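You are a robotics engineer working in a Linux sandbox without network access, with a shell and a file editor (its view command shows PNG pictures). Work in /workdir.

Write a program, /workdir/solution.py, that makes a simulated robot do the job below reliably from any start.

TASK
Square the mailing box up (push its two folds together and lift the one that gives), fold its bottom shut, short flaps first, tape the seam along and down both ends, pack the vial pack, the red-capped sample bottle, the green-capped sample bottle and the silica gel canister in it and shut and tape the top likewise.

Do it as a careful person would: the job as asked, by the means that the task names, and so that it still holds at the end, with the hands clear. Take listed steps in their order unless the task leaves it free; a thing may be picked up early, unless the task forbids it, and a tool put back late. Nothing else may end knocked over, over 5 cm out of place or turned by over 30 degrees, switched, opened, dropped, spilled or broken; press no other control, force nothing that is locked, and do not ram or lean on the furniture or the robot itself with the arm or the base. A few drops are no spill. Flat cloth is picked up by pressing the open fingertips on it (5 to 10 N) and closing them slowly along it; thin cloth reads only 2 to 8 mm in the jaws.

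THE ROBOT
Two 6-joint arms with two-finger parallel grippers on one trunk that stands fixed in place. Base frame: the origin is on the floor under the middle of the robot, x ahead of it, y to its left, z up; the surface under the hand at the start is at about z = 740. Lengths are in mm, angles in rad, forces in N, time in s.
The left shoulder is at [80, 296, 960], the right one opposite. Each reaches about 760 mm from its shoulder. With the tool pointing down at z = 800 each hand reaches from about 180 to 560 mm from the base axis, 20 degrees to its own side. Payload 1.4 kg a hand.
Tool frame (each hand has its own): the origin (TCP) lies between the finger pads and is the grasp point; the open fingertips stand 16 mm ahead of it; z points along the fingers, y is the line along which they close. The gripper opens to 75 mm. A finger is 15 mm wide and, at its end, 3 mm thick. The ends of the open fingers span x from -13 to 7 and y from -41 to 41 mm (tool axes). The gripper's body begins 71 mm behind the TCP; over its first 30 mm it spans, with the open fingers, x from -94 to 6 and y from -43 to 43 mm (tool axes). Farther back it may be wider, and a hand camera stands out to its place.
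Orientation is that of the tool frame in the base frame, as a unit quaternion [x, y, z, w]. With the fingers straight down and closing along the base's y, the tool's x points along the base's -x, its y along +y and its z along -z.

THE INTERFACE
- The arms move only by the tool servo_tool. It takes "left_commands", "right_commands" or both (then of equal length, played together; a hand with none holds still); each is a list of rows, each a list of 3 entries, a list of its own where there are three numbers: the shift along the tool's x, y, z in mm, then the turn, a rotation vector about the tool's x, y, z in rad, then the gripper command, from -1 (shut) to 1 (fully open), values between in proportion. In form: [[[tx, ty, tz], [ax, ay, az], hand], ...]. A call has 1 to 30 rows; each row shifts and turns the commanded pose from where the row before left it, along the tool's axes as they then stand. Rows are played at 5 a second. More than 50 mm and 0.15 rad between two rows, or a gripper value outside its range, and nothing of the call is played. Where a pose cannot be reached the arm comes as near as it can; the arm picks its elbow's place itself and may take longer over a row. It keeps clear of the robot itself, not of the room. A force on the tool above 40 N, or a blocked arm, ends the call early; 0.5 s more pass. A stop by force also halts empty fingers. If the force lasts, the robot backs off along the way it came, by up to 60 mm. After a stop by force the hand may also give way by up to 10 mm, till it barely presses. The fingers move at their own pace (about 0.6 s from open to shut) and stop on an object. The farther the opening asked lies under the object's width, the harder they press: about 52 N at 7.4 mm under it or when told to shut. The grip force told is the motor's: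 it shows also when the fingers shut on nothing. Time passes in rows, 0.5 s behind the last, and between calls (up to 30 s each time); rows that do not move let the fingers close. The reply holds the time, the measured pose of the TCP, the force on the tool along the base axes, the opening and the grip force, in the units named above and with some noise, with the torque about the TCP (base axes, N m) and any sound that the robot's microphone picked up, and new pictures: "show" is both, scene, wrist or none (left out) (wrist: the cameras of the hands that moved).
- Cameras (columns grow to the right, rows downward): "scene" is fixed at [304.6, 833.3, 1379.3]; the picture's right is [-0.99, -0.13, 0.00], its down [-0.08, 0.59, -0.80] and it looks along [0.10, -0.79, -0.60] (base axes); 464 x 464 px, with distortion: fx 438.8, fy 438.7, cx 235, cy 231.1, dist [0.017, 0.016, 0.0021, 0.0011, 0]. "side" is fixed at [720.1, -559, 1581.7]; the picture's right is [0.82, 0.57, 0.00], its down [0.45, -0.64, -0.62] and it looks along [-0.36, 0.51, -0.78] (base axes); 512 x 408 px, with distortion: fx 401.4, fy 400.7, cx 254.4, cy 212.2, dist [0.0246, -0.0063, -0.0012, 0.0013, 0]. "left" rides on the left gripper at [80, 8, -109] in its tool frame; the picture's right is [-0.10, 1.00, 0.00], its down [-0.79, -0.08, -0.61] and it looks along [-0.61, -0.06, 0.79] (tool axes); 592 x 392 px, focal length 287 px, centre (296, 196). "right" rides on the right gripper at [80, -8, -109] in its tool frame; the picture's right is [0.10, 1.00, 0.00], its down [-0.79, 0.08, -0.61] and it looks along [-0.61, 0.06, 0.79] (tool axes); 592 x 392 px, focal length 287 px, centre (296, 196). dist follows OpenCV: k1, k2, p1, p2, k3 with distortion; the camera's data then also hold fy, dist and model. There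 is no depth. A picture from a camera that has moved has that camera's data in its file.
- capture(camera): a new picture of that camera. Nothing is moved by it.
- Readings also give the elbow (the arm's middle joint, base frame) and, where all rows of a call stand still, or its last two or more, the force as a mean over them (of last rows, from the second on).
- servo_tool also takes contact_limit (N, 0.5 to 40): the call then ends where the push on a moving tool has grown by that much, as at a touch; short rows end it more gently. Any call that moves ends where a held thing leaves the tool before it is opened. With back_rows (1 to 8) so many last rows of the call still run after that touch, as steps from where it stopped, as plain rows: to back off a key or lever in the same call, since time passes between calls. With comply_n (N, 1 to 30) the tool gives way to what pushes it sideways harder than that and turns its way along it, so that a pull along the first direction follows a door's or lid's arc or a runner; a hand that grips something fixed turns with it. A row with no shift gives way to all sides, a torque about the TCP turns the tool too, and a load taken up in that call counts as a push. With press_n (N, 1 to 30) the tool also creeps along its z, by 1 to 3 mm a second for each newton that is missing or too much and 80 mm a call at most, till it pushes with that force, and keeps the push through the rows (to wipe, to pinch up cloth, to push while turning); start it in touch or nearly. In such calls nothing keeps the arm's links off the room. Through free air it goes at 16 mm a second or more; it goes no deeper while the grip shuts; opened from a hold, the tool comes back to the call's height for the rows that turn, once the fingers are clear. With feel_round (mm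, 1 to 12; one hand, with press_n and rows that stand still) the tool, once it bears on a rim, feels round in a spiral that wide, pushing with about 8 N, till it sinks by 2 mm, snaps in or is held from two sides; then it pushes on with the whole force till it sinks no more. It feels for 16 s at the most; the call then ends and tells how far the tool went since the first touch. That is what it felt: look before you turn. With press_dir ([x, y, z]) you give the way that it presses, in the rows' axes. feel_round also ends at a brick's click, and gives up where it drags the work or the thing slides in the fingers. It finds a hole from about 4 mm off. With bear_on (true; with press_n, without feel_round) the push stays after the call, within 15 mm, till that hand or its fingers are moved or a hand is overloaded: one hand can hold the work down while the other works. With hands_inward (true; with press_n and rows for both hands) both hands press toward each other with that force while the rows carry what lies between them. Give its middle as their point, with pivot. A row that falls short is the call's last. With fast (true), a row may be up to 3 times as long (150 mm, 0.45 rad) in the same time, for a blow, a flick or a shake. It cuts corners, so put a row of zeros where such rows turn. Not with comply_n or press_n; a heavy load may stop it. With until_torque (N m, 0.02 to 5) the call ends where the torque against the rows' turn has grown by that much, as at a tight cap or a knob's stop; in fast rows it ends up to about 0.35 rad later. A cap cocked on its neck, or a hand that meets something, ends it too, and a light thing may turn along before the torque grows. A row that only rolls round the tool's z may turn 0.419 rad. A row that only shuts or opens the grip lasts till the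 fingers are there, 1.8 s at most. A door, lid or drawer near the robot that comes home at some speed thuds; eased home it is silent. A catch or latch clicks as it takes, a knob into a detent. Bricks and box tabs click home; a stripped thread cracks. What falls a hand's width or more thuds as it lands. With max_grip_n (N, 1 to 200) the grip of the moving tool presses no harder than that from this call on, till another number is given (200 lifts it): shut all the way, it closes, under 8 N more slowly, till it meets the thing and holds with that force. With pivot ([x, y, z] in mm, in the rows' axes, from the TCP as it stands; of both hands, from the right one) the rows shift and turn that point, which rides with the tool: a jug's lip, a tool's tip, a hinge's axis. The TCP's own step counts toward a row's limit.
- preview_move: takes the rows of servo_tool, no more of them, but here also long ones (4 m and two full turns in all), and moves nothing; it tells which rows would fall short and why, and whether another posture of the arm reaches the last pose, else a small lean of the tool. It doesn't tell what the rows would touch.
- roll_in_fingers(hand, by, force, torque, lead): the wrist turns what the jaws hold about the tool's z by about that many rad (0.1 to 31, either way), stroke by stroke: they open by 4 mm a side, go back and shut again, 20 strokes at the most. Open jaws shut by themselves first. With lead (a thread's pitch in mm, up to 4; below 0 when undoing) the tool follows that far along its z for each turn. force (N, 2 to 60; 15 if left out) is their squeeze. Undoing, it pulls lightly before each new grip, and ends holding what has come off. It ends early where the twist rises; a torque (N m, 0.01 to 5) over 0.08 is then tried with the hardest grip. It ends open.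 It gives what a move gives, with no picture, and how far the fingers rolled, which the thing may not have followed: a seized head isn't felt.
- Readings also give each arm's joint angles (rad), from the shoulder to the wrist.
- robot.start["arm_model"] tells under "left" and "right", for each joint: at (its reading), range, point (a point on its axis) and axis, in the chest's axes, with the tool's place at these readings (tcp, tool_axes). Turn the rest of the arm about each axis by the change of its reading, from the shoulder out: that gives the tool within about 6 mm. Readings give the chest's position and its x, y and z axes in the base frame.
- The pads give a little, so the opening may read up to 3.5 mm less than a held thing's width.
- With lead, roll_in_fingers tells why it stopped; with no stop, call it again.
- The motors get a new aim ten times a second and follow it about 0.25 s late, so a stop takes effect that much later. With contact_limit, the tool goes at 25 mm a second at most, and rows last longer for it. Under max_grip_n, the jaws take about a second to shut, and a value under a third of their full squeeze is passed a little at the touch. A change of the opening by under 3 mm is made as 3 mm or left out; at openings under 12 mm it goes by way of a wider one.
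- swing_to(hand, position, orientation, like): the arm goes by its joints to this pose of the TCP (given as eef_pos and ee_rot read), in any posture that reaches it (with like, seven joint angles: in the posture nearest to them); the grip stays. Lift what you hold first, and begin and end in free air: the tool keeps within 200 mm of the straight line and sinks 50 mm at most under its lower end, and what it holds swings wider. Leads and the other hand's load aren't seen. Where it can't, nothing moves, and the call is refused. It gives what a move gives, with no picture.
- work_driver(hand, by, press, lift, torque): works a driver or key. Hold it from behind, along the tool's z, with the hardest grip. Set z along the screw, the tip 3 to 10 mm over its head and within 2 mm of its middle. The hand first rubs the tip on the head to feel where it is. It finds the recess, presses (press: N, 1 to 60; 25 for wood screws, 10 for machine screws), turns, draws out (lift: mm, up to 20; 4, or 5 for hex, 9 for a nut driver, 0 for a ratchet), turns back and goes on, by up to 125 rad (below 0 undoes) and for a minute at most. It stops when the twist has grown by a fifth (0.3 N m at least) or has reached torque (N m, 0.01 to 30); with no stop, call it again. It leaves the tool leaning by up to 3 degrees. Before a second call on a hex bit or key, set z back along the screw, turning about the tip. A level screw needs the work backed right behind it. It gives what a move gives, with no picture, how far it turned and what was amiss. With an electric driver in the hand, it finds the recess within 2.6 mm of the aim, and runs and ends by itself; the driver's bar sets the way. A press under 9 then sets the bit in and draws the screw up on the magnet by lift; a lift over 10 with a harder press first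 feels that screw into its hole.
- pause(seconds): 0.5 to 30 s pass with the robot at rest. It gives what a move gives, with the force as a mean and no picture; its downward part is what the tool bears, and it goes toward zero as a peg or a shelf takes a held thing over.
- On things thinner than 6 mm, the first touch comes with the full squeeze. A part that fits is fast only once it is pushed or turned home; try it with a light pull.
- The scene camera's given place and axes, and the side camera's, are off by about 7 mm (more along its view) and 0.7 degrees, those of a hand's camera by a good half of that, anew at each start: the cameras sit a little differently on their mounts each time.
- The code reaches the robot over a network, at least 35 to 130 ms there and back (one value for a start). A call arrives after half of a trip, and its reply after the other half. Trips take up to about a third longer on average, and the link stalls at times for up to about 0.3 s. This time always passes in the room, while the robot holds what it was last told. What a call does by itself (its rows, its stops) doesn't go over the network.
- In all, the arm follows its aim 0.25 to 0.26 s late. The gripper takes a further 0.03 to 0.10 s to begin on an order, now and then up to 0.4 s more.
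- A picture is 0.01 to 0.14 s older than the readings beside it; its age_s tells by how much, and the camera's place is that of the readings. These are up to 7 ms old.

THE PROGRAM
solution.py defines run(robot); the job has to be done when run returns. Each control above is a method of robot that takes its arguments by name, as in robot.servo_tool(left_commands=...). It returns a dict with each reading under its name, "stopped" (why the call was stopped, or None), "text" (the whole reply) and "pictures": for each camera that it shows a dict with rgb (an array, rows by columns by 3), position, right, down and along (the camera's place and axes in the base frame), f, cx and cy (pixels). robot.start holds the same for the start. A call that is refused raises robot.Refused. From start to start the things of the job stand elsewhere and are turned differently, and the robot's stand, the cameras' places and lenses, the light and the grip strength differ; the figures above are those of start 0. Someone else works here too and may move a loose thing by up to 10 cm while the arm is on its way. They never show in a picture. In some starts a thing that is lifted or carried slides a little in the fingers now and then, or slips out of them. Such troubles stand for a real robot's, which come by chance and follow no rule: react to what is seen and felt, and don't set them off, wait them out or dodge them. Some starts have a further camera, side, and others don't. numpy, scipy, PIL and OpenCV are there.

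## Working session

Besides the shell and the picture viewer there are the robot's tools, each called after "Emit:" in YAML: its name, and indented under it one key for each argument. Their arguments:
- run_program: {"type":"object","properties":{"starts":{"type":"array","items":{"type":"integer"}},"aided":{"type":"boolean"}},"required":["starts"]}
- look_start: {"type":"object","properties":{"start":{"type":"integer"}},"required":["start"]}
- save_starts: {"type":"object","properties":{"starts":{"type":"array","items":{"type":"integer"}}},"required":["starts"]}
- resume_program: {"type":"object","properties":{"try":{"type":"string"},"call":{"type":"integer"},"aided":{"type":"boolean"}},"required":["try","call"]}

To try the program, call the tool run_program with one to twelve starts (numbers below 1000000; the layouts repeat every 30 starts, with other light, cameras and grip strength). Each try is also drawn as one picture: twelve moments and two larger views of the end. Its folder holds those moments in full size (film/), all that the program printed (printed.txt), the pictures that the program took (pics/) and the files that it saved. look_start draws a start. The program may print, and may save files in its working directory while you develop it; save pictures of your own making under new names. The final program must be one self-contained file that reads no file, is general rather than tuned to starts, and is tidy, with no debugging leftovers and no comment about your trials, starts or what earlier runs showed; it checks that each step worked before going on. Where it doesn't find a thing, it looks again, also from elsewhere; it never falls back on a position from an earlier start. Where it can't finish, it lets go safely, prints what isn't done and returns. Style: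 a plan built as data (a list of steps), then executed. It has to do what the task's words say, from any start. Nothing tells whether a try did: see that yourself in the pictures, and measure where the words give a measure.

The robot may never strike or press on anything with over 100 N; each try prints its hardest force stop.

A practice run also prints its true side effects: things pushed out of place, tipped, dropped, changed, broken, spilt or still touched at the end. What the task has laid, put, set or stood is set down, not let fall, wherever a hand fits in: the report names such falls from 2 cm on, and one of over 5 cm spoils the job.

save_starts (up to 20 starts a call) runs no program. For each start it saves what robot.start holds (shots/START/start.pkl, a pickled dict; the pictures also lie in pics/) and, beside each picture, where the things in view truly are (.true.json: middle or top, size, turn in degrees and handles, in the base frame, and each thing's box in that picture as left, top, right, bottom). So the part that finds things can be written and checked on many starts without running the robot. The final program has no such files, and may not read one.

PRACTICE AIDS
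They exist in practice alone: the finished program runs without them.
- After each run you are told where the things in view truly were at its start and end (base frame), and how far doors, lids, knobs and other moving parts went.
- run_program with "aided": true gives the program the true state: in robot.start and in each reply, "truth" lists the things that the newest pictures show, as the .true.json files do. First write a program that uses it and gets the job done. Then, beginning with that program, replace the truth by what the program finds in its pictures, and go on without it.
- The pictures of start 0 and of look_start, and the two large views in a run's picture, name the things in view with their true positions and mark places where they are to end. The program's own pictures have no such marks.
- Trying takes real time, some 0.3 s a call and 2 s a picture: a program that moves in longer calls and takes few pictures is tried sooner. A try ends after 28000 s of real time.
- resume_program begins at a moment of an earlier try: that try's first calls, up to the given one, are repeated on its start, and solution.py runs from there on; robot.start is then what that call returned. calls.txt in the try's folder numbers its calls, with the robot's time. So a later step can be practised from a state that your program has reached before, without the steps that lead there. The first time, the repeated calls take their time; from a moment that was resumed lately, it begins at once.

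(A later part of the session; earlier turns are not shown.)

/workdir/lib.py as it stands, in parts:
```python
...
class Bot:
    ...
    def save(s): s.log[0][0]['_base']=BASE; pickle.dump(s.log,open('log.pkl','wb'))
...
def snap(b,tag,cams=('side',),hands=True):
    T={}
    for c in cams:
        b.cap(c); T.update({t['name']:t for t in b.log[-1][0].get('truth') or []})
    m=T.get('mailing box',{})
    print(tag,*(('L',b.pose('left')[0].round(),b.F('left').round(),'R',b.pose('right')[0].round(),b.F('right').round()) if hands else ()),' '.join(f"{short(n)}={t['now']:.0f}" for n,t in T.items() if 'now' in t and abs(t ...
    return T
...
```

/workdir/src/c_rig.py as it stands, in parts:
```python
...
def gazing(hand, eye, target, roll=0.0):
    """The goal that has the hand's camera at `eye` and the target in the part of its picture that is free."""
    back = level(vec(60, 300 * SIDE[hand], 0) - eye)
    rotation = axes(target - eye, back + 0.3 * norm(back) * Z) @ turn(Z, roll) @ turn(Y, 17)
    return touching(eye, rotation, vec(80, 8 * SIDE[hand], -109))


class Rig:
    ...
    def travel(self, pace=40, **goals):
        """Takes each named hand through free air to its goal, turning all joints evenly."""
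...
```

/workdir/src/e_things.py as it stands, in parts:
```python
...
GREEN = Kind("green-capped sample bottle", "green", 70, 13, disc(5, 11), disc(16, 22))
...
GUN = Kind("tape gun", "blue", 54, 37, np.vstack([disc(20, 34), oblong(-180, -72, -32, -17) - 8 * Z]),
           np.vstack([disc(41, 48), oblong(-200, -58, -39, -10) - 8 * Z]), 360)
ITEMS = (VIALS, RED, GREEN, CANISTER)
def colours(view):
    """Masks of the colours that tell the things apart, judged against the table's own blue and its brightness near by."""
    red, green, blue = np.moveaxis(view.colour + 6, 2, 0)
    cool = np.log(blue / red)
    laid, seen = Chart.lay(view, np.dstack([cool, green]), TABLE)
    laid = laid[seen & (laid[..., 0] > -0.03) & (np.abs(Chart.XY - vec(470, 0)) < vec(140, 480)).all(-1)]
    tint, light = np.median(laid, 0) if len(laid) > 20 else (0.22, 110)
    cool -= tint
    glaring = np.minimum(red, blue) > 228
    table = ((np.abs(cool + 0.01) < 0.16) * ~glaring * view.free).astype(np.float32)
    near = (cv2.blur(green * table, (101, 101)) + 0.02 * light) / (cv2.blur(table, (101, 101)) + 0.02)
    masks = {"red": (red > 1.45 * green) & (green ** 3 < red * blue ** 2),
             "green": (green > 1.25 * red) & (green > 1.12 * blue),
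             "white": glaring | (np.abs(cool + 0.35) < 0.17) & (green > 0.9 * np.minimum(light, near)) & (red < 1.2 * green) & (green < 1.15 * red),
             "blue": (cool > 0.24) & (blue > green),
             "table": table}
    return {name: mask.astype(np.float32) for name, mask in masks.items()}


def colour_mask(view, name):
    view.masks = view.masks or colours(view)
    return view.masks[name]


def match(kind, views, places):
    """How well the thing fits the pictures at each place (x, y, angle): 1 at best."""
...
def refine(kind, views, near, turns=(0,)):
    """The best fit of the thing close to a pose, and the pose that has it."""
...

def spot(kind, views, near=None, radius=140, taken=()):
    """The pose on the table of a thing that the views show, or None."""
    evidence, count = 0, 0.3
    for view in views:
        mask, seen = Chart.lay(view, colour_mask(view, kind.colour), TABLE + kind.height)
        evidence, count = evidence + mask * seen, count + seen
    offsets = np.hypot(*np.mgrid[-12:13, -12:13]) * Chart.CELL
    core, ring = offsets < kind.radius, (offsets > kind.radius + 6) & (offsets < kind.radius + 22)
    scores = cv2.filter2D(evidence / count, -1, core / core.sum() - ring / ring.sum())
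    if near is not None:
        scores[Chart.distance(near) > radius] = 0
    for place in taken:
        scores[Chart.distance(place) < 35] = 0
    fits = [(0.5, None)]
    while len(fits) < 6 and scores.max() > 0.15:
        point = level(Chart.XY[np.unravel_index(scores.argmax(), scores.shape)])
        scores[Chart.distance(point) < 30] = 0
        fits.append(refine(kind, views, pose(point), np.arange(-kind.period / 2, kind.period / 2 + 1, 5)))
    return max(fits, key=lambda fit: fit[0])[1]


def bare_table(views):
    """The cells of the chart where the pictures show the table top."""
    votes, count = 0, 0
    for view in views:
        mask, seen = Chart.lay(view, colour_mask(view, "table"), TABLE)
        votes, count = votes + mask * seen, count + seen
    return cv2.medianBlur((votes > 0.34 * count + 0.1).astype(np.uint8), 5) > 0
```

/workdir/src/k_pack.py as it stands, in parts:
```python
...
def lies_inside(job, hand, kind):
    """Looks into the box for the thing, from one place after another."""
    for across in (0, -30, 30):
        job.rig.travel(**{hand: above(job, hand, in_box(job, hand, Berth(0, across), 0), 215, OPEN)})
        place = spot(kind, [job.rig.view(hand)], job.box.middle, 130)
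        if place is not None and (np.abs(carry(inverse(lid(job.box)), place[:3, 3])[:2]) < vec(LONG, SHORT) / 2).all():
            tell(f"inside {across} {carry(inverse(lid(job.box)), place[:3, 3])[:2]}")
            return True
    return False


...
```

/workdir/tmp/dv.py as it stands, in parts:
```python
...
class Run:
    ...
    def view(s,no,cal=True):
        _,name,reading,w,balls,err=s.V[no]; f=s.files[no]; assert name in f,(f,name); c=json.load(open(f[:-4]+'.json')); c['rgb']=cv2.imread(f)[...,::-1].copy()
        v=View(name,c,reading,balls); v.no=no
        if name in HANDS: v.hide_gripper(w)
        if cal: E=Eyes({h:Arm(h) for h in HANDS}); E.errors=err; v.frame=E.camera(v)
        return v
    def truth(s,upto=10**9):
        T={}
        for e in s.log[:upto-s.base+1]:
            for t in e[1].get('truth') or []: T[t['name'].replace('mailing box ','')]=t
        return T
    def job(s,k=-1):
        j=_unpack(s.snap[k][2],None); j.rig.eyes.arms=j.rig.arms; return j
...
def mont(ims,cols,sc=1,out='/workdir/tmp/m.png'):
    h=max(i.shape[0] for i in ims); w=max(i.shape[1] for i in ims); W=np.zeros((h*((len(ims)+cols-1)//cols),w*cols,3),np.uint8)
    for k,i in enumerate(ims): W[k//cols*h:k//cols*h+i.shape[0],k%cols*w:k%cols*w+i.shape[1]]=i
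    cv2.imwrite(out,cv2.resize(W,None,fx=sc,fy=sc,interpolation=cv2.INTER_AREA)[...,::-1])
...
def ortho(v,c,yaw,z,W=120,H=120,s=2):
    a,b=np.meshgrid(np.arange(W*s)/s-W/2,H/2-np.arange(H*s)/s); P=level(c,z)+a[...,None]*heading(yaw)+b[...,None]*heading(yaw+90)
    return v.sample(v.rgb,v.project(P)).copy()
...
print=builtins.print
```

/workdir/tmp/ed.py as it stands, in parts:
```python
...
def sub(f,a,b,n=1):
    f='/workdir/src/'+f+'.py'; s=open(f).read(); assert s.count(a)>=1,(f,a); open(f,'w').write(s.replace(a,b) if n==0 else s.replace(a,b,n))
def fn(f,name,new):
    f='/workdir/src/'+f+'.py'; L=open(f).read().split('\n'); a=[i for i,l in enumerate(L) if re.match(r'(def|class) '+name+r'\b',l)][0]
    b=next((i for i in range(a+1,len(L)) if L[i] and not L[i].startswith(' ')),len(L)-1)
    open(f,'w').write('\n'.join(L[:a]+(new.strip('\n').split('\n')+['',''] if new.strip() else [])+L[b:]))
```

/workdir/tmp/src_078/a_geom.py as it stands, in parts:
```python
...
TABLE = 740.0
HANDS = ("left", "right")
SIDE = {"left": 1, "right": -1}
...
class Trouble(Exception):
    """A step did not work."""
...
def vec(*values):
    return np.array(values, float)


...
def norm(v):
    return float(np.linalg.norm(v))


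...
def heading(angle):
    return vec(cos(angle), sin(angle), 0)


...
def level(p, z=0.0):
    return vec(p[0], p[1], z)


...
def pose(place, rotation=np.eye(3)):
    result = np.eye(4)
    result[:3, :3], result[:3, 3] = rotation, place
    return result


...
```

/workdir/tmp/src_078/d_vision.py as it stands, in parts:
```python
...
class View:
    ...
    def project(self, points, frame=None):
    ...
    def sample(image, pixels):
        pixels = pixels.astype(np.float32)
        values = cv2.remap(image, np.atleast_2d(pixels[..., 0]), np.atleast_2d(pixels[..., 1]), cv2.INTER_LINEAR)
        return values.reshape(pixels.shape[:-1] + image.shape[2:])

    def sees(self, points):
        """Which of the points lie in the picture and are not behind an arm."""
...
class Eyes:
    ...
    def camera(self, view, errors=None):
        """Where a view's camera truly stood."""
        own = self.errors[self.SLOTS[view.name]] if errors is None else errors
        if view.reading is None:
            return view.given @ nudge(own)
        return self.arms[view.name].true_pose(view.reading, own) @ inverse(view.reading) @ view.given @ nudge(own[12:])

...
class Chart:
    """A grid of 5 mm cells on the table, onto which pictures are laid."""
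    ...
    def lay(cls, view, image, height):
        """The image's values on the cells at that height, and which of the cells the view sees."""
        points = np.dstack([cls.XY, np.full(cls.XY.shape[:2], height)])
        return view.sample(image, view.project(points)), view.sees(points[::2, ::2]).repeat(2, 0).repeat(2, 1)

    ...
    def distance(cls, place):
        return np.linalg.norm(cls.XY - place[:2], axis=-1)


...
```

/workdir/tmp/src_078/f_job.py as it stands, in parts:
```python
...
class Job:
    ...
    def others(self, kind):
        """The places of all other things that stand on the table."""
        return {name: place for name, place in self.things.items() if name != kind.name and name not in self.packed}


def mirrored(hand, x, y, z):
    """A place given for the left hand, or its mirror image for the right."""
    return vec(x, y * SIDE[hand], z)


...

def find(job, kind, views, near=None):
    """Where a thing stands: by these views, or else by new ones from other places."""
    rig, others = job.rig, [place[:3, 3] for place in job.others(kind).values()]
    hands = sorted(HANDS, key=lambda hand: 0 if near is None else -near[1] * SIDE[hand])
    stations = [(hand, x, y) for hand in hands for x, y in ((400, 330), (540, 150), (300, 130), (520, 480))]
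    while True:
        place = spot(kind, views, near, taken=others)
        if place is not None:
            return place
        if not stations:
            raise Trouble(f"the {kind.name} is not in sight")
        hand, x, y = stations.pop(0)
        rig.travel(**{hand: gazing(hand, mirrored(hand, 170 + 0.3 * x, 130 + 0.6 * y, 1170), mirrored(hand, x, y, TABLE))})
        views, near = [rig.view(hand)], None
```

```bash
cd /workdir; cat src/d_vision.py; cat tmp/q3.py; cat tmp/sp_test.py; cat tmp/ed.py
```

```text
# ---------------------------------------------------------------- the box's shape

CARD = 3.5
LONG, SHORT = 240.0, 170.0
WALL_HEIGHTS = vec(101, 94, 101, 94)
FLAP, SLOT = 86.0, 7.0
CUBE = np.array([(a, b, c) for a in (-1, 1) for b in (-1, 1) for c in (-1, 1)], float)


@dataclass(frozen=True)
class Box:
    """Frame in the middle of the tube: x along the long walls, z along the tube.

    The sides count from the long wall at -y through +x. flaps[0] are at -z, flaps[1] at +z; 0 is open, 90 is shut.
    """
    frame: np.ndarray
    shear: float = 90.0
    flaps: np.ndarray = field(default_factory=lambda: np.zeros((2, 4)))

    def changed(self, by):
        """Shifted and turned along the base's axes (6 numbers), sheared (1) and with its flaps moved (8)."""
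        frame = pose(self.frame[:3, 3] + by[:3], turn(by[3:6]) @ self.frame[:3, :3])
        return Box(frame, self.shear + by[6], self.flaps + by[7:].reshape(2, 4))

    @property
    def middle(self):
        return carry(self.frame, vec(SHORT / 2 * cos(self.shear), SHORT / 2 * (sin(self.shear) - 1), 0))

    def corners(self):
        """The eight corners of each of the four walls and the eight flaps."""
        lean = SHORT * heading(self.shear)
        start = vec(-LONG / 2, -SHORT / 2, 0) + np.array([0 * X, LONG * X, LONG * X + lean, lean])
        run = np.roll(start, -1, 0) - start
        length = np.linalg.norm(run, axis=1)[:, None]
        along = run / length
        out = np.c_[along[:, 1], -along[:, 0], np.zeros(4)]
        middle, rise = start + run / 2 + out * CARD / 2, WALL_HEIGHTS[:, None] / 2 * Z
        centres, halves = [middle], [(run / 2, out * CARD / 2, rise)]
        for end, angles in zip((-1, 1), self.flaps[:, :, None]):
            way = end * Z * cos(angles) - out * sin(angles)
            face = out * cos(angles) + end * Z * sin(angles)
            centres.append(middle + end * rise + way * FLAP / 2)
            halves.append((along * (length - SLOT) / 2, face * CARD / 2, way * FLAP / 2))
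        halves = np.concatenate([np.stack(h, 1) for h in halves])
        return carry(self.frame, np.concatenate(centres)[:, None] + CUBE @ halves)


# ---------------------------------------------------------------- pictures

def camera_pose(picture):
    return pose(picture["position"], axes(vec(*picture["along"]), vec(*picture["right"])))


class View:
    """One picture. `reading` is the pose read for the hand that carries the camera, if one does."""

    def __init__(self, name, picture, reading, balls):
        self.name, self.reading, self.balls, self.rgb = name, reading, balls, picture["rgb"]
        self.focal = vec(picture["f"], picture.get("fy") or picture["f"])
        self.centre = vec(picture["cx"], picture["cy"])
        self.dist = np.zeros(5) if picture.get("dist") is None else np.array(picture["dist"], float)
        self.given = self.frame = camera_pose(picture)
        self.masks = None
        self.size = vec(*self.rgb.shape[1::-1])
        self.colour = cv2.GaussianBlur(self.rgb.astype(np.float32), (0, 0), 0.7)
        red, green, blue = np.moveaxis(self.colour + 6, 2, 0)
        self.warmth = red - blue
        warm = (red > 1.3 * blue) & (red > green) | (red > 258) & (blue < 220)
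        self.tan = (warm & (red < 2.1 * green) & (green > 1.08 * blue)).astype(np.float32)
        self.free = np.ones(self.rgb.shape[:2], np.float32)

    def tape(self):
        red, green, blue = np.moveaxis(self.colour + 6, 2, 0)
        return ((red > 1.7 * blue) & (green > blue) & (red > 1.1 * green)).astype(np.float32)

    def hide_gripper(self, width):
        finger = np.array([(7, -2, 18), (-14, -2, 18), (7, 6, 18), (-14, 6, 18),
                           (7, -2, -71), (-96, -2, -71), (7, 30, -71), (-96, 30, -71)], float)
        parts = [(finger + Y * width / 2) * vec(1, side, 1) for side in (-1, 1)]
        for part in parts + [vec(-44, 0, -100) + CUBE * vec(54, 55, 34)]:
            pixels = self.project(carry(self.reading, part))
            cv2.fillConvexPoly(self.free, cv2.convexHull(pixels.astype(np.int32)), 0)
        self.free = cv2.erode(self.free, np.ones((21, 21), np.uint8))

    def project(self, points, frame=None):
        frame = self.frame if frame is None else frame
        local = (points - frame[:3, 3]) @ frame[:3, :3]
        flat = np.clip(local[..., :2] / np.maximum(local[..., 2:], 1), -6, 6)
        x, y = flat[..., 0], flat[..., 1]
        k1, k2, p1, p2, k3 = self.dist
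        r = np.minimum(x * x + y * y, 1.5)
        bent = np.stack([x * k + 2 * p1 * x * y + p2 * (r + 2 * x * x), y * k + p1 * (r + 2 * y * y) + 2 * p2 * x * y], -1)
        return bent * self.focal + self.centre - 0.5

    @staticmethod
    def sample(image, pixels):
        pixels = pixels.astype(np.float32)
        values = cv2.remap(image, np.atleast_2d(pixels[..., 0]), np.atleast_2d(pixels[..., 1]), cv2.INTER_LINEAR)
        return values.reshape(pixels.shape[:-1] + image.shape[2:])

    def sees(self, points):
        """Which of the points lie in the picture and are not behind an arm."""
        pixels = self.project(points)
        seen = (self.sample(self.free, pixels) > 0.99) & (pixels > 4).all(-1) & (pixels < self.size - 5).all(-1)
        rays = points - self.frame[:3, 3]
        reach = np.linalg.norm(rays, axis=-1, keepdims=True)
        centres = self.balls[:, :3] - self.frame[:3, 3]
        depth = rays / reach @ centres.T
        near = (centres ** 2).sum(1) - depth ** 2 < self.balls[:, 3] ** 2
        return seen & ~(near & (depth > 0) & (depth < reach + 40)).any(-1)

    def silhouette(self, corners):
        """The mask that convex solids cover, and each solid's outline as a ring of corner numbers."""
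        mask, rings = np.zeros(self.rgb.shape[:2], np.uint8), []
        for solid in self.project(corners).astype(np.float32):
            ring = cv2.convexHull(solid, returnPoints=False)[:, 0]
            cv2.fillConvexPoly(mask, np.round(solid[ring] * 8).astype(np.int32), 1, shift=3)
            rings.append(ring)
        return mask, rings

    def rim(self, corners):
        """Points on the solids' common outline, as weights of all their corners; their normals; their edges."""
        mask, rings = self.silhouette(corners)
        flat, count = corners.reshape(-1, 3), corners.shape[1]
        pixels = self.project(flat)
        mixes, normals, edges = [], [], []
        for solid, ring in enumerate(rings):
            ring = ring + solid * count
            for a, b in zip(ring, np.roll(ring, -1)):
                run = pixels[b] - pixels[a]
                if norm(run) < 10:
                    continue
                number = int(min(24, norm(run) / 4))
                mix = np.zeros((number, len(flat)))
                mix[:, b] = (np.arange(number) + 1) / (number + 1)
                mix[:, a] = 1 - mix[:, b]
                mixes.append(mix)
                normals += [vec(run[1], -run[0]) / norm(run)] * number
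                edges += [len(mixes)] * number
        if not mixes:
            return np.zeros((0, len(flat))), np.zeros((0, 2)), np.zeros(0, int)
        mixes, normals, edges = np.vstack(mixes), np.array(normals), np.array(edges)
        outside = self.project(mixes @ flat)[:, None] + normals[:, None] * vec(2.2, 3.5, 5)[:, None]
        keep = (self.sample(mask.astype(np.float32), outside).max(1) < 0.3) & self.sees(mixes @ flat)
        return mixes[keep], normals[keep], edges[keep]

    def find_edges(self, pixels, normals, reach):
        """How far along each normal the card ends; nan where it does not."""
        steps = np.arange(-reach - 3, reach + 4.0)
        line = pixels[:, None] + normals[:, None] * steps[:, None]
        warmth, tan, free = (self.sample(image, line) for image in (self.warmth, self.tan, self.free))
        drop = warmth[:, :-2] - warmth[:, 2:]
        before, peak, after = drop[:, 1:-3], drop[:, 2:-2], drop[:, 3:-1]
        inside = np.maximum(tan[:, :-6], tan[:, 1:-5]) > 0.5
        fits = (peak >= before) & (peak > after) & (peak > 6) & inside & (tan[:, 6:] < 0.5) & (free[:, 6:] > 0.99)
        score = fits * np.sqrt(np.abs(peak)) / (1 + (2 * steps[3:-3] / reach) ** 2)
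        rows, best = np.arange(len(pixels)), score.argmax(1)
        a, b, c = before[rows, best], peak[rows, best], after[rows, best]
        return np.where(fits[rows, best], steps[3:-3][best] + (c - a) / (2 * (2 * b - a - c) + 1e-6), np.nan)


Fit = namedtuple("Fit", "box share counts doubt errors spread")
Fit.__doc__ = "The fitted box, the share of its outline that was found, each view's (found, visible) points, and the spreads."


class Eyes:
    """Fits the box's outline to pictures, and with it the errors of both arms and of all cameras."""
    SLOTS = {"left": slice(0, 18), "right": slice(18, 36), "scene": slice(36, 42), "side": slice(42, 48)}
    ARM_SPREAD = [1.5, 2, 2, 2.5, 2.5, 1.5] + [8, 6, 5, 0.8, 0.8, 0.3] + [3, 3, 3, 0.35, 0.35, 0.35]
    CAMERA_SPREAD = [7, 7, 12, 0.7, 0.7, 0.7]
    WOBBLE = vec(0.6, 0.6, 0.6, 0.12, 0.12, 0.12)

    def __init__(self, arms):
        self.arms = arms
        self.errors = np.zeros(48)
        self.spread = np.diag(vec(*self.ARM_SPREAD * 2, *self.CAMERA_SPREAD * 2) ** 2)

    def camera(self, view, errors=None):
        """Where a view's camera truly stood."""
        own = self.errors[self.SLOTS[view.name]] if errors is None else errors
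        if view.reading is None:
            return view.given @ nudge(own)
        return self.arms[view.name].true_pose(view.reading, own) @ inverse(view.reading) @ view.given @ nudge(own[12:])

    def sensitivity(self, view):
        own = self.errors[self.SLOTS[view.name]]
        base = self.camera(view, own)
        return np.array([gap_between(base, self.camera(view, own + e * 0.01)) for e in np.eye(len(own))]).T / 0.01

    def fit(self, views, box, loose, reaches=(24, 16, 10, 6, 4, 3)):
        free, known = np.flatnonzero(loose), len(self.errors)
        first = known + len(free)
        prior = np.zeros((first + 6 * len(views),) * 2)
        prior[:known, :known] = np.linalg.inv(self.spread)
        prior[known:, known:] = np.diag(np.r_[loose[free], np.tile(self.WOBBLE, len(views))] ** -2.0)
        state, change = np.zeros(len(prior)), np.zeros(15)
        slopes = [self.sensitivity(view) for view in views]
        for reach in np.repeat(reaches, 2):
            corners = box.changed(change).corners()
            moved = [box.changed(change + e * 0.01).corners().reshape(-1, 3) for e in np.eye(15)[free]]
            normal, pull, counts = prior.copy(), -prior @ state, np.zeros((len(views), 2))
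            for number, view in enumerate(views):
                slot, own = self.SLOTS[view.name], slice(first + 6 * number, first + 6 * number + 6)
                view.frame = self.camera(view, self.errors[slot] + state[slot]) @ nudge(state[own])
                mixes, normals, edges = view.rim(corners)
                if len(mixes) < 8:
                    continue
                points = mixes @ corners.reshape(-1, 3)
                pixels = view.project(points)
                offsets = view.find_edges(pixels, normals, reach)
                weights = np.nan_to_num((1 + (offsets / (0.4 * reach)) ** 2) ** -2.0)
                counts[number] = (np.abs(offsets) < 2).sum(), len(offsets)
                weights /= (np.bincount(edges)[edges] / 2 + 2) * (0.15 * reach) ** 2
                others = [view.project(points, view.frame @ nudge(e * 0.01)) for e in np.eye(6)]
                others += [view.project(mixes @ c) for c in moved]
                rates = ((np.array(others) - pixels) * normals).sum(-1).T / 0.01
                rows = np.zeros((len(pixels), len(prior)))
                rows[:, own], rows[:, slot], rows[:, known:first] = rates[:, :6], rates[:, :6] @ slopes[number], rates[:, 6:]
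                normal += rows.T @ (rows * weights[:, None])
                pull += rows.T @ (weights * np.nan_to_num(offsets))
            state += np.linalg.solve(normal, pull)
            change[free] = state[known:first]
        doubt, others = np.zeros(15), np.r_[:known, first:len(prior)]
        doubt[free] = np.sqrt(np.diag(np.linalg.inv(normal))[known:first])
        spread = np.linalg.inv(normal[np.ix_(others, others)])
        return Fit(box.changed(change), counts[:, 0].sum() / max(counts[:, 1].sum(), 40), counts, doubt,
                   self.errors + state[:known], spread[:known, :known])

    def learn(self, fit):
        self.errors, self.spread = fit.errors, fit.spread
        for hand, arm in self.arms.items():
            arm.errors = self.errors[self.SLOTS[hand]][:12]


def looseness(shift=0.0, yaw=0.0, shear=0.0, lower=(0, 0, 0, 0), upper=(0, 0, 0, 0), tilt=0.0):
    """How far each of the box's 15 numbers may be from what is expected."""
    return vec(shift, shift, 3 * tilt, tilt, tilt, yaw, shear, *lower, *upper)


def flat_box(centre, angle):
    """The flat box with the given middle; `angle` points to the fold that gives."""
    along = heading(angle)
    return Box(pose(level(centre, TABLE + CARD + SHORT / 2) - along * SHORT / 2, axes(cross(along, Z), along)), 2.2)


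def upright_box(centre, angle, flaps):
    """The box standing on its lower flaps, open or shut; `angle` is the azimuth of its length."""
    height = WALL_HEIGHTS[0] / 2 + (2 if flaps[0, 0] > 45 else FLAP)
    return Box(pose(level(centre, TABLE + height), turn(Z, angle)), 90.0, flaps)


class Chart:
    """A grid of 5 mm cells on the table, onto which pictures are laid."""
    CELL = 5.0
    XY = np.stack(np.meshgrid(np.arange(0, 900, CELL), np.arange(-800, 800, CELL), indexing="ij"), -1)

    @classmethod
    def lay(cls, view, image, height):
        """The image's values on the cells at that height, and which of the cells the view sees."""
        points = np.dstack([cls.XY, np.full(cls.XY.shape[:2], height)])
        return view.sample(image, view.project(points)), view.sees(points[::2, ::2]).repeat(2, 0).repeat(2, 1)

    @classmethod
    def distance(cls, place):
        return np.linalg.norm(cls.XY - place[:2], axis=-1)


def spot_flat_box(views):
    """Roughly where the flat box lies: the tan patch that best matches its outline."""
    layers = [Chart.lay(view, view.tan, TABLE + 10) for view in views]
    evidence = sum((2 * tan - 1) * seen for tan, seen in layers) / np.maximum(sum(seen for _, seen in layers), 1)
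    offsets = np.stack(np.meshgrid(*[np.arange(-280, 281, Chart.CELL)] * 2, indexing="ij"), -1)
    best = (0, None)
    for angle in range(-180, 0, 5):
        beyond = (np.abs(offsets @ turn(Z, angle)[:2, :2]) - vec(205, 136)).max(-1)
        scores = cv2.filter2D(evidence, -1, np.select([beyond < 0, beyond < 30], [1.0, -1.0]), borderType=cv2.BORDER_CONSTANT)
        cell = np.unravel_index(scores.argmax(), scores.shape)
        if scores[cell] > best[0]:
            best = (scores[cell], flat_box(Chart.XY[cell], angle))
    if best[0] < 2000:
        raise Trouble("the flat box is not in sight")
    return best[1]


def flat_place(box):
    """The middle of the flat box, and the azimuth of the fold that gives."""
    return level(box.frame[:3, 3] + box.frame[:3, 0] * SHORT / 2, TABLE), azimuth(box.frame[:3, 0])


def right_way_round(views, box):
    """The slots between the upper flaps lie off the middle, away from the fold that gives."""
    centre, angle = flat_place(box)
    grid = np.stack(np.meshgrid(np.arange(-52, -17.0), np.r_[-125:-60:5, 65:130:5], [11.0], indexing="ij"), -1)[:, :, 0]

    def slot_darkness(way):
        points, darkness = carry(pose(centre, turn(Z, way)), grid), []
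        for view in views:
            seen = view.sees(points).all(0)
            if seen.sum() > 5:
                profile = view.sample(view.colour[..., 0], view.project(points))[:, seen].mean(1)
                darkness.append(1 - profile.min() / np.median(profile))
        return np.mean(darkness or [0])

    return flat_box(centre, max((angle, angle + 180), key=slot_darkness))


__name__='x'
exec(open('/workdir/tmp/dry.py').read())
refine=lambda kind,v,place,t=0:(1,place)
Rig.settle=lambda s,*a,**g:mv(s,**g); Rig.move_on=lambda s,h,a,b,p:mv(s,**{h:Goal(b)})
for r in sys.argv[1:]:
    r,*k0=r.split('@'); R=Run(r); j=R.job(int(k0[0]) if k0 else 1); j.packed=set(); j.attempt=0; o=r; first=dict(j.things); t0=time.process_time()
    for k in ITEMS:
        o+=f" {k.name[0]}{j.things[k.name][:2,3].round()}{tuple(best_lean(j,nearest_hands(j.things[k.name])[0],k,j.things[k.name]) or ())}"
        try: make_room(j,k)
        except Trouble as e: o+=f' !!{e}'
        o+=(f">{j.things[k.name][:2,3].round()}" if norm(j.things[k.name][:2,3]-first[k.name][:2,3])>1 else '')
    j.box=upright_box(PACKING_PLACE,109,np.array([[90.]*4,[0.]*4])); j.things[GUN.name]=GUN_REST; o+=' rooms'
    for k in ITEMS: o+=f" {grasp_pose(j,nearest_hands(j.things[k.name])[0],k,j.things[k.name])[1]:.0f}"; j.packed.add(k.name)
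    print(o.replace('. ',' ').replace('.]',']'),f'{time.process_time()-t0:.1f}s')
exec(open('/workdir/tmp/dv.py').read())
import collections
S,Hv=pickle.load(open('tmp/sp.pkl','rb')); K={k.name:k for k in (*ITEMS,GUN)}; part=int(sys.argv[1]); ER=collections.defaultdict(list); done=set()
for r,ns,T in S[part::2]:
    R=Run(r); E=R.job(1).rig.eyes
    if r=='078:36': E=Eyes({h:Arm(h) for h in HANDS}); E.errors=R.V[max(R.V)][5]
    def V(n):
        v=R.view(n,False); v.frame=E.camera(v); return v
    vs=[V(n) for n in ns]; taken=[]
    for name,k in K.items():
        p=spot(k,vs,None,taken=taken); t=T.get(name) or R.truth(ns[-1])['blue tape gun']; c=vec(*t['centre'])
        if k is GUN: c=c+turn(Z,t['yaw'])@vec(35,7.5,0)
        e=np.inf if p is None else norm(level(p[:3,3]-c)); 
        if p is not None: taken.append(p[:3,3]); ER['survey '+name].append(e)
        if e>12: print(r,name,'survey',e)
    cnt=collections.Counter()
    for rr,n,name,t,h in [x for x in Hv if x[0]==r]:
        cnt[name]+=1
        if cnt[name]>4: continue
        c=vec(*t['centre']); p=spot(K[name],[V(n)],c); e=np.inf if p is None else norm(level(p[:3,3]-c))
        if e>12: print(r,n,name,round(h),e)
        else: ER[('low ' if h<50 else 'high ')+name].append(e)
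for k,v in sorted(ER.items()): print(k,len(v),np.percentile(v,(50,90,100)))
import re
def sub(f,a,b,n=1):
    f='/workdir/src/'+f+'.py'; s=open(f).read(); assert s.count(a)>=1,(f,a); open(f,'w').write(s.replace(a,b) if n==0 else s.replace(a,b,n))
def fn(f,name,new):
    f='/workdir/src/'+f+'.py'; L=open(f).read().split('\n'); a=[i for i,l in enumerate(L) if re.match(r'(def|class) '+name+r'\b',l)][0]
    b=next((i for i in range(a+1,len(L)) if L[i] and not L[i].startswith(' ')),len(L)-1)
    open(f,'w').write('\n'.join(L[:a]+(new.strip('\n').split('\n')+['',''] if new.strip() else [])+L[b:]))
```

```bash
cd /workdir; cat > tmp/t1.py <<'E'
exec(open('/workdir/tmp/dv.py').read())
R=Run('79:51'); j=R.job(1); E=j.rig.eyes
n1=R.snap[1][0]; ns=[n for n in R.V if n<=n1]
vs=[]
for n in ns:
    v=R.view(n,False); v.frame=E.camera(v); vs.append(v)
T=R.truth(n1); c=vec(*T[GREEN.name]['centre']); print(c, j.things[GREEN.name][:3,3])
print(refine(GREEN,vs,pose(level(c)))[0], refine(GREEN,vs,j.things[GREEN.name])[0])
ims=[]
for v in vs:
    p=level(c,810); 
    if v.sees(p[None])[0]:
        o=ortho(v,c,0,810,80,80,2); m=v.sample(colour_mask(v,'green'),v.project(p[None]))
        print(v.no,v.name,v.sample(v.colour,v.project(p[None])),m,match(GREEN,[v],vec(c[0],c[1],0)[None])); ims.append(o)
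tb=(j.table*255).astype(np.uint8); 
mont(ims+[cv2.resize(np.dstack([tb]*3),(160,90))],6)
E
python3 tmp/t1.py
```

```text
[596. 288. 775.] [ 428. -779.  740.]
0.6374147261977687 0.6902733758168147
2 scene [[ 70.4 162.6  88. ]] [1.] [0.5]
5 right [[ 64.6 164.   83.7]] [1.] [0.5]
13 right [[ 66.3 166.   82.7]] [1.] [0.3]
20 left [[ 66.3 168.2  80.8]] [1.] [0.7]
25 right [[ 56.8 144.9  72.9]] [1.] [0.6]
28 left [[ 63.  162.7  77.7]] [1.] [0.6]
```

View /workdir/tmp/m.png

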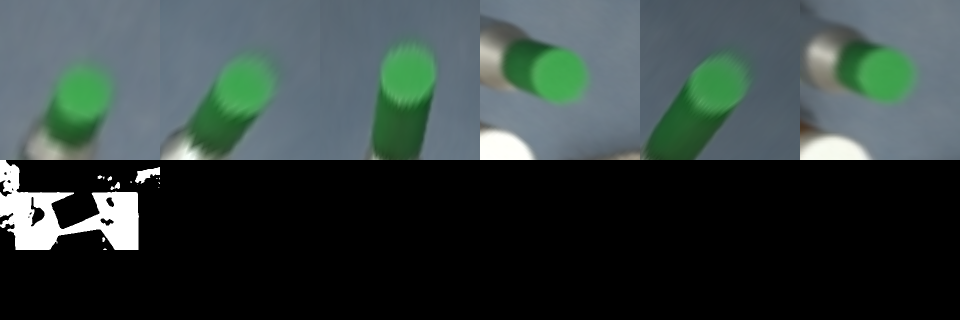

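```bash
cd /workdir; cat > tmp/e1.py <<'E'
exec(open('/workdir/tmp/ed.py').read())
sub('e_things','''def spot(kind, views, near=None, radius=140, taken=()):
    """The pose on the table of a thing that the views show, or None."""''','''def spot(kind, views, region):
    """The pose on the table of a thing that the views show in that region of the chart, or None."""''')
sub('e_things','''    scores = cv2.filter2D(evidence / count, -1, core / core.sum() - ring / ring.sum())
    if near is not None:
        scores[Chart.distance(near) > radius] = 0
    for place in taken:
        scores[Chart.distance(place) < 35] = 0
''','''    scores = cv2.filter2D(evidence / count, -1, core / core.sum() - ring / ring.sum()) * region
''')
fn('e_things','bare_table','''
def bare_table(views):
    """The cells of the chart where the pictures show the table top. Patches of its colour that lie apart are floor."""
    votes, count = 0, 0
    for view in views:
        mask, seen = Chart.lay(view, colour_mask(view, "table"), TABLE)
        votes, count = votes + mask * seen, count + seen
    cells = cv2.medianBlur((votes > 0.34 * count + 0.1).astype(np.uint8), 5)
    labels = cv2.connectedComponents(cv2.morphologyEx(cells, cv2.MORPH_OPEN, np.ones((5, 5))), connectivity=4)[1]
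    return np.isin(labels, labels[Chart.distance(vec(450, 0)) < 420]) & (labels > 0)


def hull(cells):
    outline = cv2.convexHull(cv2.findNonZero(cells.astype(np.uint8)))
    return cv2.fillConvexPoly(np.zeros(cells.shape, np.uint8), outline, 1) > 0
''')
fn('f_job','find','''
def find(job, kind, views, near=None):
    """Where a thing stands: by these views, or else by new ones from other places."""
    rig, vacant = job.rig, hull(job.table)
    for place in job.others(kind).values():
        vacant &= Chart.distance(place[:3, 3]) > 35
    hands = sorted(HANDS, key=lambda hand: 0 if near is None else -near[1] * SIDE[hand])
    stations = [(hand, x, y) for hand in hands for x, y in ((400, 330), (540, 150), (300, 130), (520, 480))]
    place = spot(kind, views, vacant if near is None else vacant & (Chart.distance(near) < 140))
    while place is None:
        if not stations:
            raise Trouble(f"the {kind.name} is not in sight")
        hand, x, y = stations.pop(0)
        rig.travel(**{hand: gazing(hand, mirrored(hand, 170 + 0.3 * x, 130 + 0.6 * y, 1170), mirrored(hand, x, y, TABLE))})
        place = spot(kind, [rig.view(hand)], vacant)
    return place
''')
sub('k_pack','spot(kind, [job.rig.view(hand)], job.box.middle, 130)','spot(kind, [job.rig.view(hand)], Chart.distance(job.box.middle) < 130)')
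E
python3 tmp/e1.py
cat > tmp/t1.py <<'E'
exec(open('/workdir/tmp/dv.py').read())
ims=[]
for s in (48,49,50,51,53,54,56,57,59,36,38):
    R=Run(f'79:{s}'); j=R.job(1); E=j.rig.eyes
    n1=R.snap[1][0]; ns=[n for n in R.V if n<=n1]
    vs=[]
    for n in ns:
        v=R.view(n,False); v.frame=E.camera(v); vs.append(v)
    t=bare_table(vs); h=hull(t); im=np.dstack([j.table*120+t*135,t*255,h*150]).astype(np.uint8)
    T=R.truth(n1)
    for k in ITEMS:
        c=T[k.name]['centre']; cv2.circle(im,(int((c[1]+800)/5),int(c[0]/5)),3,(255,0,0),-1)
    ims.append(im)
mont(ims,3)
E
python3 tmp/t1.py
```

```text
(no output)
```

View /workdir/tmp/m.png

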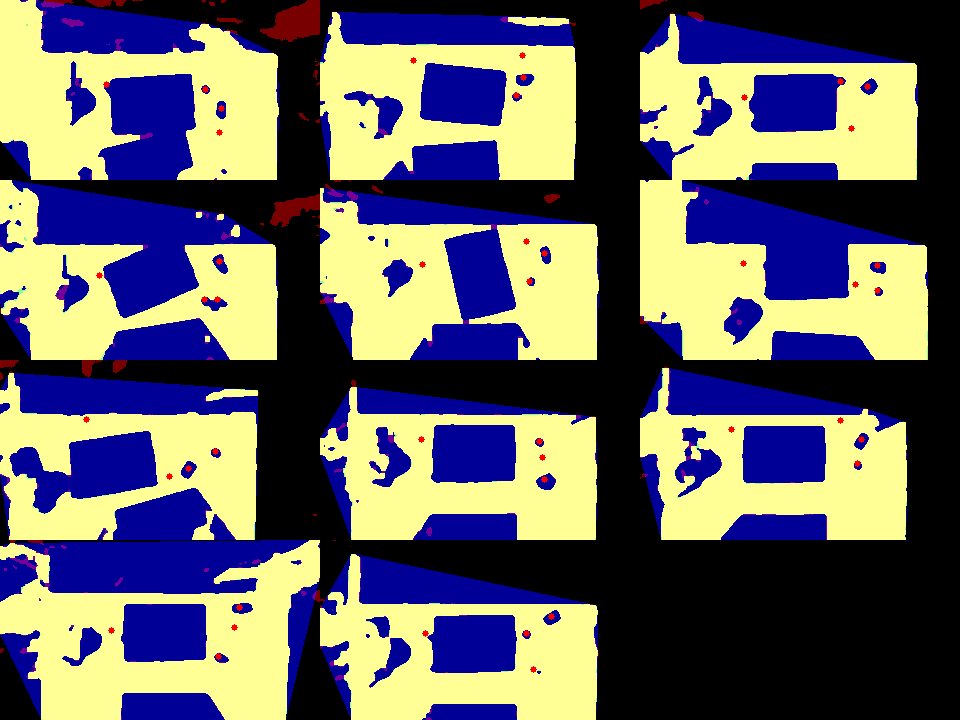

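```bash
cd /workdir; cat > tmp/t1.py <<'E'
exec(open('/workdir/tmp/dv.py').read())
ims=[]
for s in (51,48,54):
    R=Run(f'79:{s}'); j=R.job(1); E=j.rig.eyes
    n1=R.snap[1][0]; ns=[n for n in R.V if n<=n1]
    for n in (ns[0],ns[-1]):
        ims.append(cv2.resize(R.view(n,False).rgb,(480,400)))
mont(ims,2)
E
python3 tmp/t1.py; cat runs/079_start51/dev.txt | cut -c1-150 | head -30
```

```text
[29 t36] find the box and the t box [447.  32. 828.] az-68 sh2 fl[0. 0. 0. 0.] err[-6.  1.  0.] 0.1 
[32 t59] look 75 1.00 [ 0.1  0.1 -0.8] box [447.  32. 828.] az-68 sh2 fl[0. 0. 0. 0.] err[-6.  1.  0.] 0.1 
[34 t61] look 36 1.00 [-0.5  0.2 -0.2] box [447.  32. 828.] az-68 sh2 fl[0. 0. 0. 0.] err[-6.  1.  0.] 0.1 
[45 t80] make room: vial pack box [447.  32. 828.] az-68 sh2 fl[0. 0. 0. 0.] err[-6.  1.  0.] 0.1 
[48 t85] look 75 0.00 [-12. -12.   0.] box [447.  32. 828.] az-68 sh2 fl[0. 0. 0. 0.] err[-6.  1.  0.] 0.1 
[55 t93] look 75 0.90 [0. 0. 0.] box [447.  32. 828.] az-68 sh2 fl[0. 0. 0. 0.] err[-6.  1.  0.] 0.1 
[57 t95] look 36 0.87 [-1.   0.7  0. ] box [447.  32. 828.] az-68 sh2 fl[0. 0. 0. 0.] err[-6.  1.  0.] 0.1 
[69 t118] make room: red-capped  box [447.  32. 828.] az-68 sh2 fl[0. 0. 0. 0.] err[-6.  1.  0.] 0.1 
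[72 t124] look 75 0.40 [-15.  13.   0.] box [447.  32. 828.] az-68 sh2 fl[0. 0. 0. 0.] err[-6.  1.  0.] 0.1 
make room: green-capped sample bottle: there is no room to take the green-capped sample bottle
[85 t149] look 75 0.47 [-2. 20.  0.] box [446.  34. 828.] az-68 sh1 fl[ 0.  0. -0.  0.] err[-5. -1.  0.] -0.1 
make room: green-capped sample bottle: there is no room to take the green-capped sample bottle
make room: green-capped sample bottle: there is no place for the green-capped sample bottle
make room: green-capped sample bottle: there is no place for the green-capped sample bottle
make room: green-capped sample bottle: there is no place for the green-capped sample bottle
make room: green-capped sample bottle: there is no place for the green-capped sample bottle
make room: green-capped sample bottle: there is no place for the green-capped sample bottle
Not done: make room: green-capped sample bottle; make room: silica gel canister; slide the flat box into reach; lay the tape gun ready; square the box
real 428 s 33 pics
```

View /workdir/tmp/m.png

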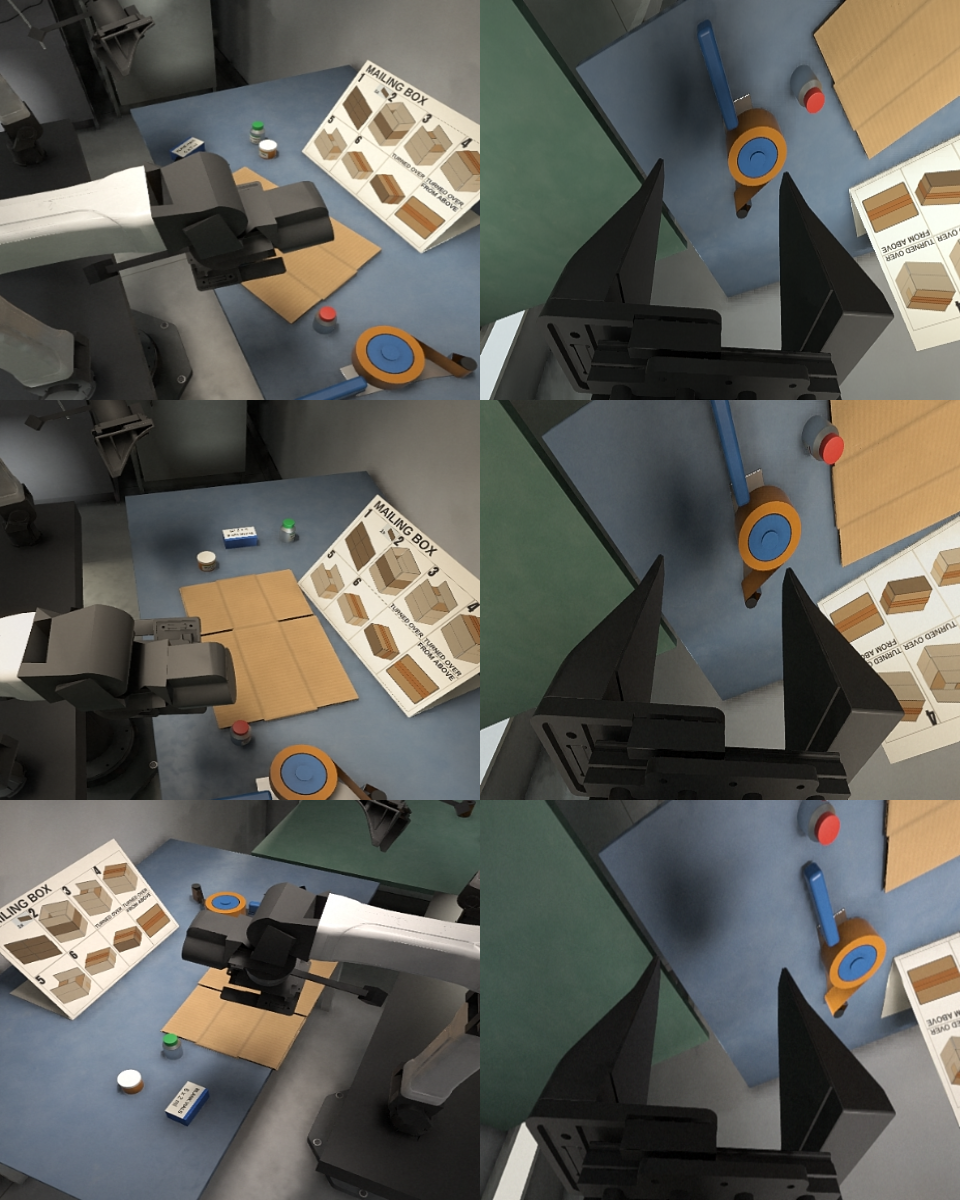

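```bash
cd /workdir; cat > tmp/e1.py <<'E'
exec(open('/workdir/tmp/ed.py').read())
sub('e_things','''    cool = np.log(blue / red)
    laid, seen = Chart.lay(view, np.dstack([cool, green]), TABLE)''','''    cool, verdant = np.log(blue / red), np.log(green / np.sqrt(red * blue))
    laid, seen = Chart.lay(view, np.dstack([cool, verdant, green]), TABLE)''')
sub('e_things','''    tint, light = np.median(laid, 0) if len(laid) > 20 else (0.22, 110)
    cool -= tint
''','''    tint, cast, light = np.median(laid, 0) if len(laid) > 20 else (0.22, 0.0, 110)
    cool, verdant = cool - tint, verdant - cast
''')
sub('e_things','''    table = ((np.abs(cool + 0.01) < 0.16) * ~glaring * view.free).astype(np.float32)''','''    table = ((np.abs(cool + 0.01) < 0.16) * (np.abs(verdant) < 0.09) * ~glaring * view.free).astype(np.float32)''')
sub('e_things','''"green": (green > 1.25 * red) & (green > 1.12 * blue),''','''"green": verdant > 0.33,''')
E
python3 tmp/e1.py
cat > tmp/t1.py <<'E'
exec(open('/workdir/tmp/dv.py').read())
ims=[]
for s in (48,49,50,51,53,54,56,57,59,36,38):
    R=Run(f'79:{s}'); j=R.job(1); E=j.rig.eyes
    n1=R.snap[1][0]; ns=[n for n in R.V if n<=n1]
    vs=[]
    for n in ns:
        v=R.view(n,False); v.frame=E.camera(v); vs.append(v)
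    t=bare_table(vs); h=hull(t); im=np.dstack([j.table*120+t*135,t*255,h*150]).astype(np.uint8)
    T=R.truth(n1); j.table=t; j.things={}; o=''
    for k in (*ITEMS,GUN):
        c=vec(*T[k.name if k is not GUN else 'blue tape gun']['centre']); cv2.circle(im,(int((c[1]+800)/5),int(c[0]/5)),3,(255,0,0),-1)
        p=j.things[k.name]=find(j,k,vs); o+=f" {k.name[0]} {norm(level(p[:3,3]-c)):.0f} ({refine(k,vs,p)[0]:.2f})"
    print(s,o)
    ims.append(im)
mont(ims,3)
E
python3 tmp/t1.py
```

```text
48  v 3 (0.88) r 0 (0.77) g 1 (0.61) s 3 (0.78) t 39 (0.81)
49  v 8 (0.95) r 4 (0.89) g 4 (0.79) s 2 (0.80) t 37 (0.75)
50  v 10 (0.95) r 3 (0.78) g 6 (0.69) s 6 (0.88) t 36 (0.86)
51  v 9 (0.92) r 4 (0.75) g 3 (0.66) s 3 (0.68) t 44 (0.87)
53  v 5 (0.93) r 4 (0.77) g 2 (0.87) s 6 (0.78) t 42 (0.76)
54  v 8 (0.96) r 4 (0.80) g 3 (0.75) s 3 (0.79) t 42 (0.72)
56  v 6 (0.83) r 3 (0.62) g 3 (0.61) s 4 (0.69) t 35 (0.65)
57  v 1 (0.88) r 2 (0.81) g 1 (0.71) s 1 (0.79) t 40 (0.91)
59  v 5 (1.00) r 6 (0.87) g 4 (0.89) s 4 (0.80) t 41 (0.87)
36  v 6 (0.89) r 5 (0.74) g 2 (0.79) s 6 (0.68) t 33 (0.74)
38  v 3 (0.98) r 1 (0.79) g 0 (0.68) s 3 (0.81) t 36 (0.84)
```

View /workdir/tmp/m.png

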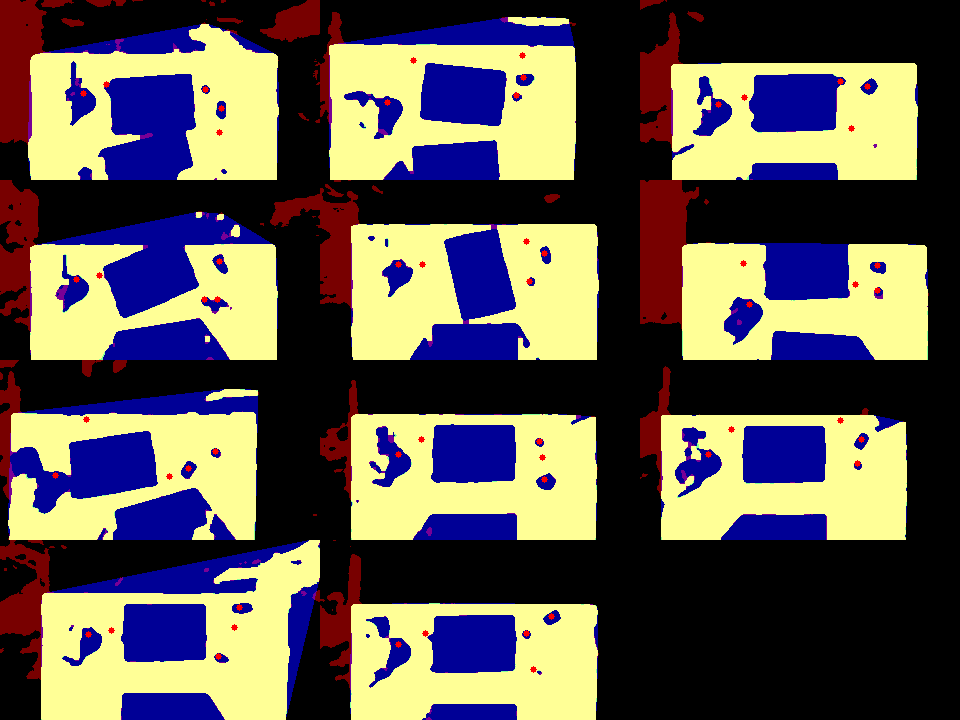

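```bash
cd /workdir; cat > tmp/t1.py <<'E'
exec(open('/workdir/tmp/dv.py').read())
for s,p in ((48,(220,260)),(36,(180,560)),(49,(180,300))):
    R=Run(f'79:{s}'); j=R.job(1); E=j.rig.eyes
    n1=R.snap[1][0]; ns=[n for n in R.V if n<=n1]
    for n in ns:
        v=R.view(n,False); v.frame=E.camera(v); P=vec(*p,740)[None]
        if v.sees(P)[0]:
            laid,seen=Chart.lay(v,v.colour,TABLE); m=Chart.lay(v,colour_mask(v,'table'),TABLE)[0]
            k=seen&(np.abs(Chart.XY - vec(470, 0)) < vec(140, 480)).all(-1)&(laid[...,2]>laid[...,0])
            print(s,n,v.name,v.sample(v.colour,v.project(P))[0],v.sample(colour_mask(v,'table'),v.project(P)),np.median(laid[k],0),k.sum())
E
python3 tmp/t1.py
```

```text
48 2 scene [97.1 94.1 83.5] [0.] [79.8 87.4 93.7] 4557
48 3 side [41.6 43.  40.4] [1.] [106.5 115.6 122.9] 5296
48 13 right [ 96.7  99.5 100.7] [1.] [ 98.  108.5 115.9] 1491
48 21 right [34.9 34.6 33.9] [0.] [109.7 121.6 132.1] 3061
36 2 scene [66.1 65.1 60.6] [0.2] [102.4 109.1 114.1] 4183
36 3 side [56.6 56.6 50.9] [0.] [ 89.5  99.1 105.9] 4394
36 13 right [121.1 120.4 120. ] [1.] [104.4 111.4 117.6] 1013
36 21 right [49.2 47.8 45.6] [0.2] [114.4 122.9 131.4] 3546
49 2 scene [138.8 137.9 128.9] [0.] [ 96.2 107.3 119.7] 5474
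49 21 right [78.8 75.7 76.1] [0.] [115.4 129.6 151.9] 1487
```

```bash
cd /workdir; cat > tmp/e1.py <<'E'
exec(open('/workdir/tmp/ed.py').read())
fn('e_things','bare_table','''
def bare_table(views):
    """The cells of the chart where the pictures show the table top. Its colour before its straight front edge is floor."""
    votes, count = 0, 0.1
    for view in views:
        mask, seen = Chart.lay(view, colour_mask(view, "table"), TABLE)
        votes, count = votes + mask * seen, count + seen

    def edge(angle):
        depth = (Chart.XY @ heading(angle)[:2] / Chart.CELL + 200).astype(int)
        totals = np.bincount(depth.ravel(), (votes / count).ravel())
        steps = totals[4:] - totals[:-4]
        return steps.max(), depth >= steps.argmax() + 2

    behind = max(map(edge, range(-60, 61)), key=lambda found: found[0])[1]
    cells = cv2.medianBlur((votes > 0.34 * count + 0.07).astype(np.uint8), 5) * behind
    labels = cv2.connectedComponents(cv2.morphologyEx(cells, cv2.MORPH_OPEN, np.ones((5, 5))), connectivity=4)[1]
    return np.isin(labels, labels[Chart.distance(vec(450, 0)) < 420]) & (labels > 0)
''')
E
python3 tmp/e1.py
cat > tmp/t1.py <<'E'
exec(open('/workdir/tmp/dv.py').read())
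ims=[]
for r in [f'79:{s}' for s in (48,49,50,51,53,54,56,57,59,36,38)]+['77:0','77:3','77:9','77:14','77:17','77:25','78:31','78:32','78:34','78:35']:
    try: R=Run(r); j=R.job(1)
    except Exception as e: print(r,e); continue
    E=j.rig.eyes
    n1=R.snap[1][0]; ns=[n for n in R.V if n<=n1]
    vs=[]
    for n in ns:
        v=R.view(n,False); v.frame=E.camera(v); vs.append(v)
    t=bare_table(vs); h=hull(t); im=np.dstack([j.table*120+t*135,t*255,h*150]).astype(np.uint8)
    T=R.truth(n1); j.table=t; j.things={}; o=''
    for k in ITEMS:
        c=vec(*T[k.name]['centre']); cv2.circle(im,(int((c[1]+800)/5),int(c[0]/5)),3,(255,0,0),-1)
        if not h[int(c[0]/5),int((c[1]+800)/5)]: print(r,k.name,'off')
    ims.append(im); np.save(f'tmp/table_{r}.npy',t)
mont(ims,4,0.75)
E
python3 tmp/t1.py
```

```text
(no output)
```

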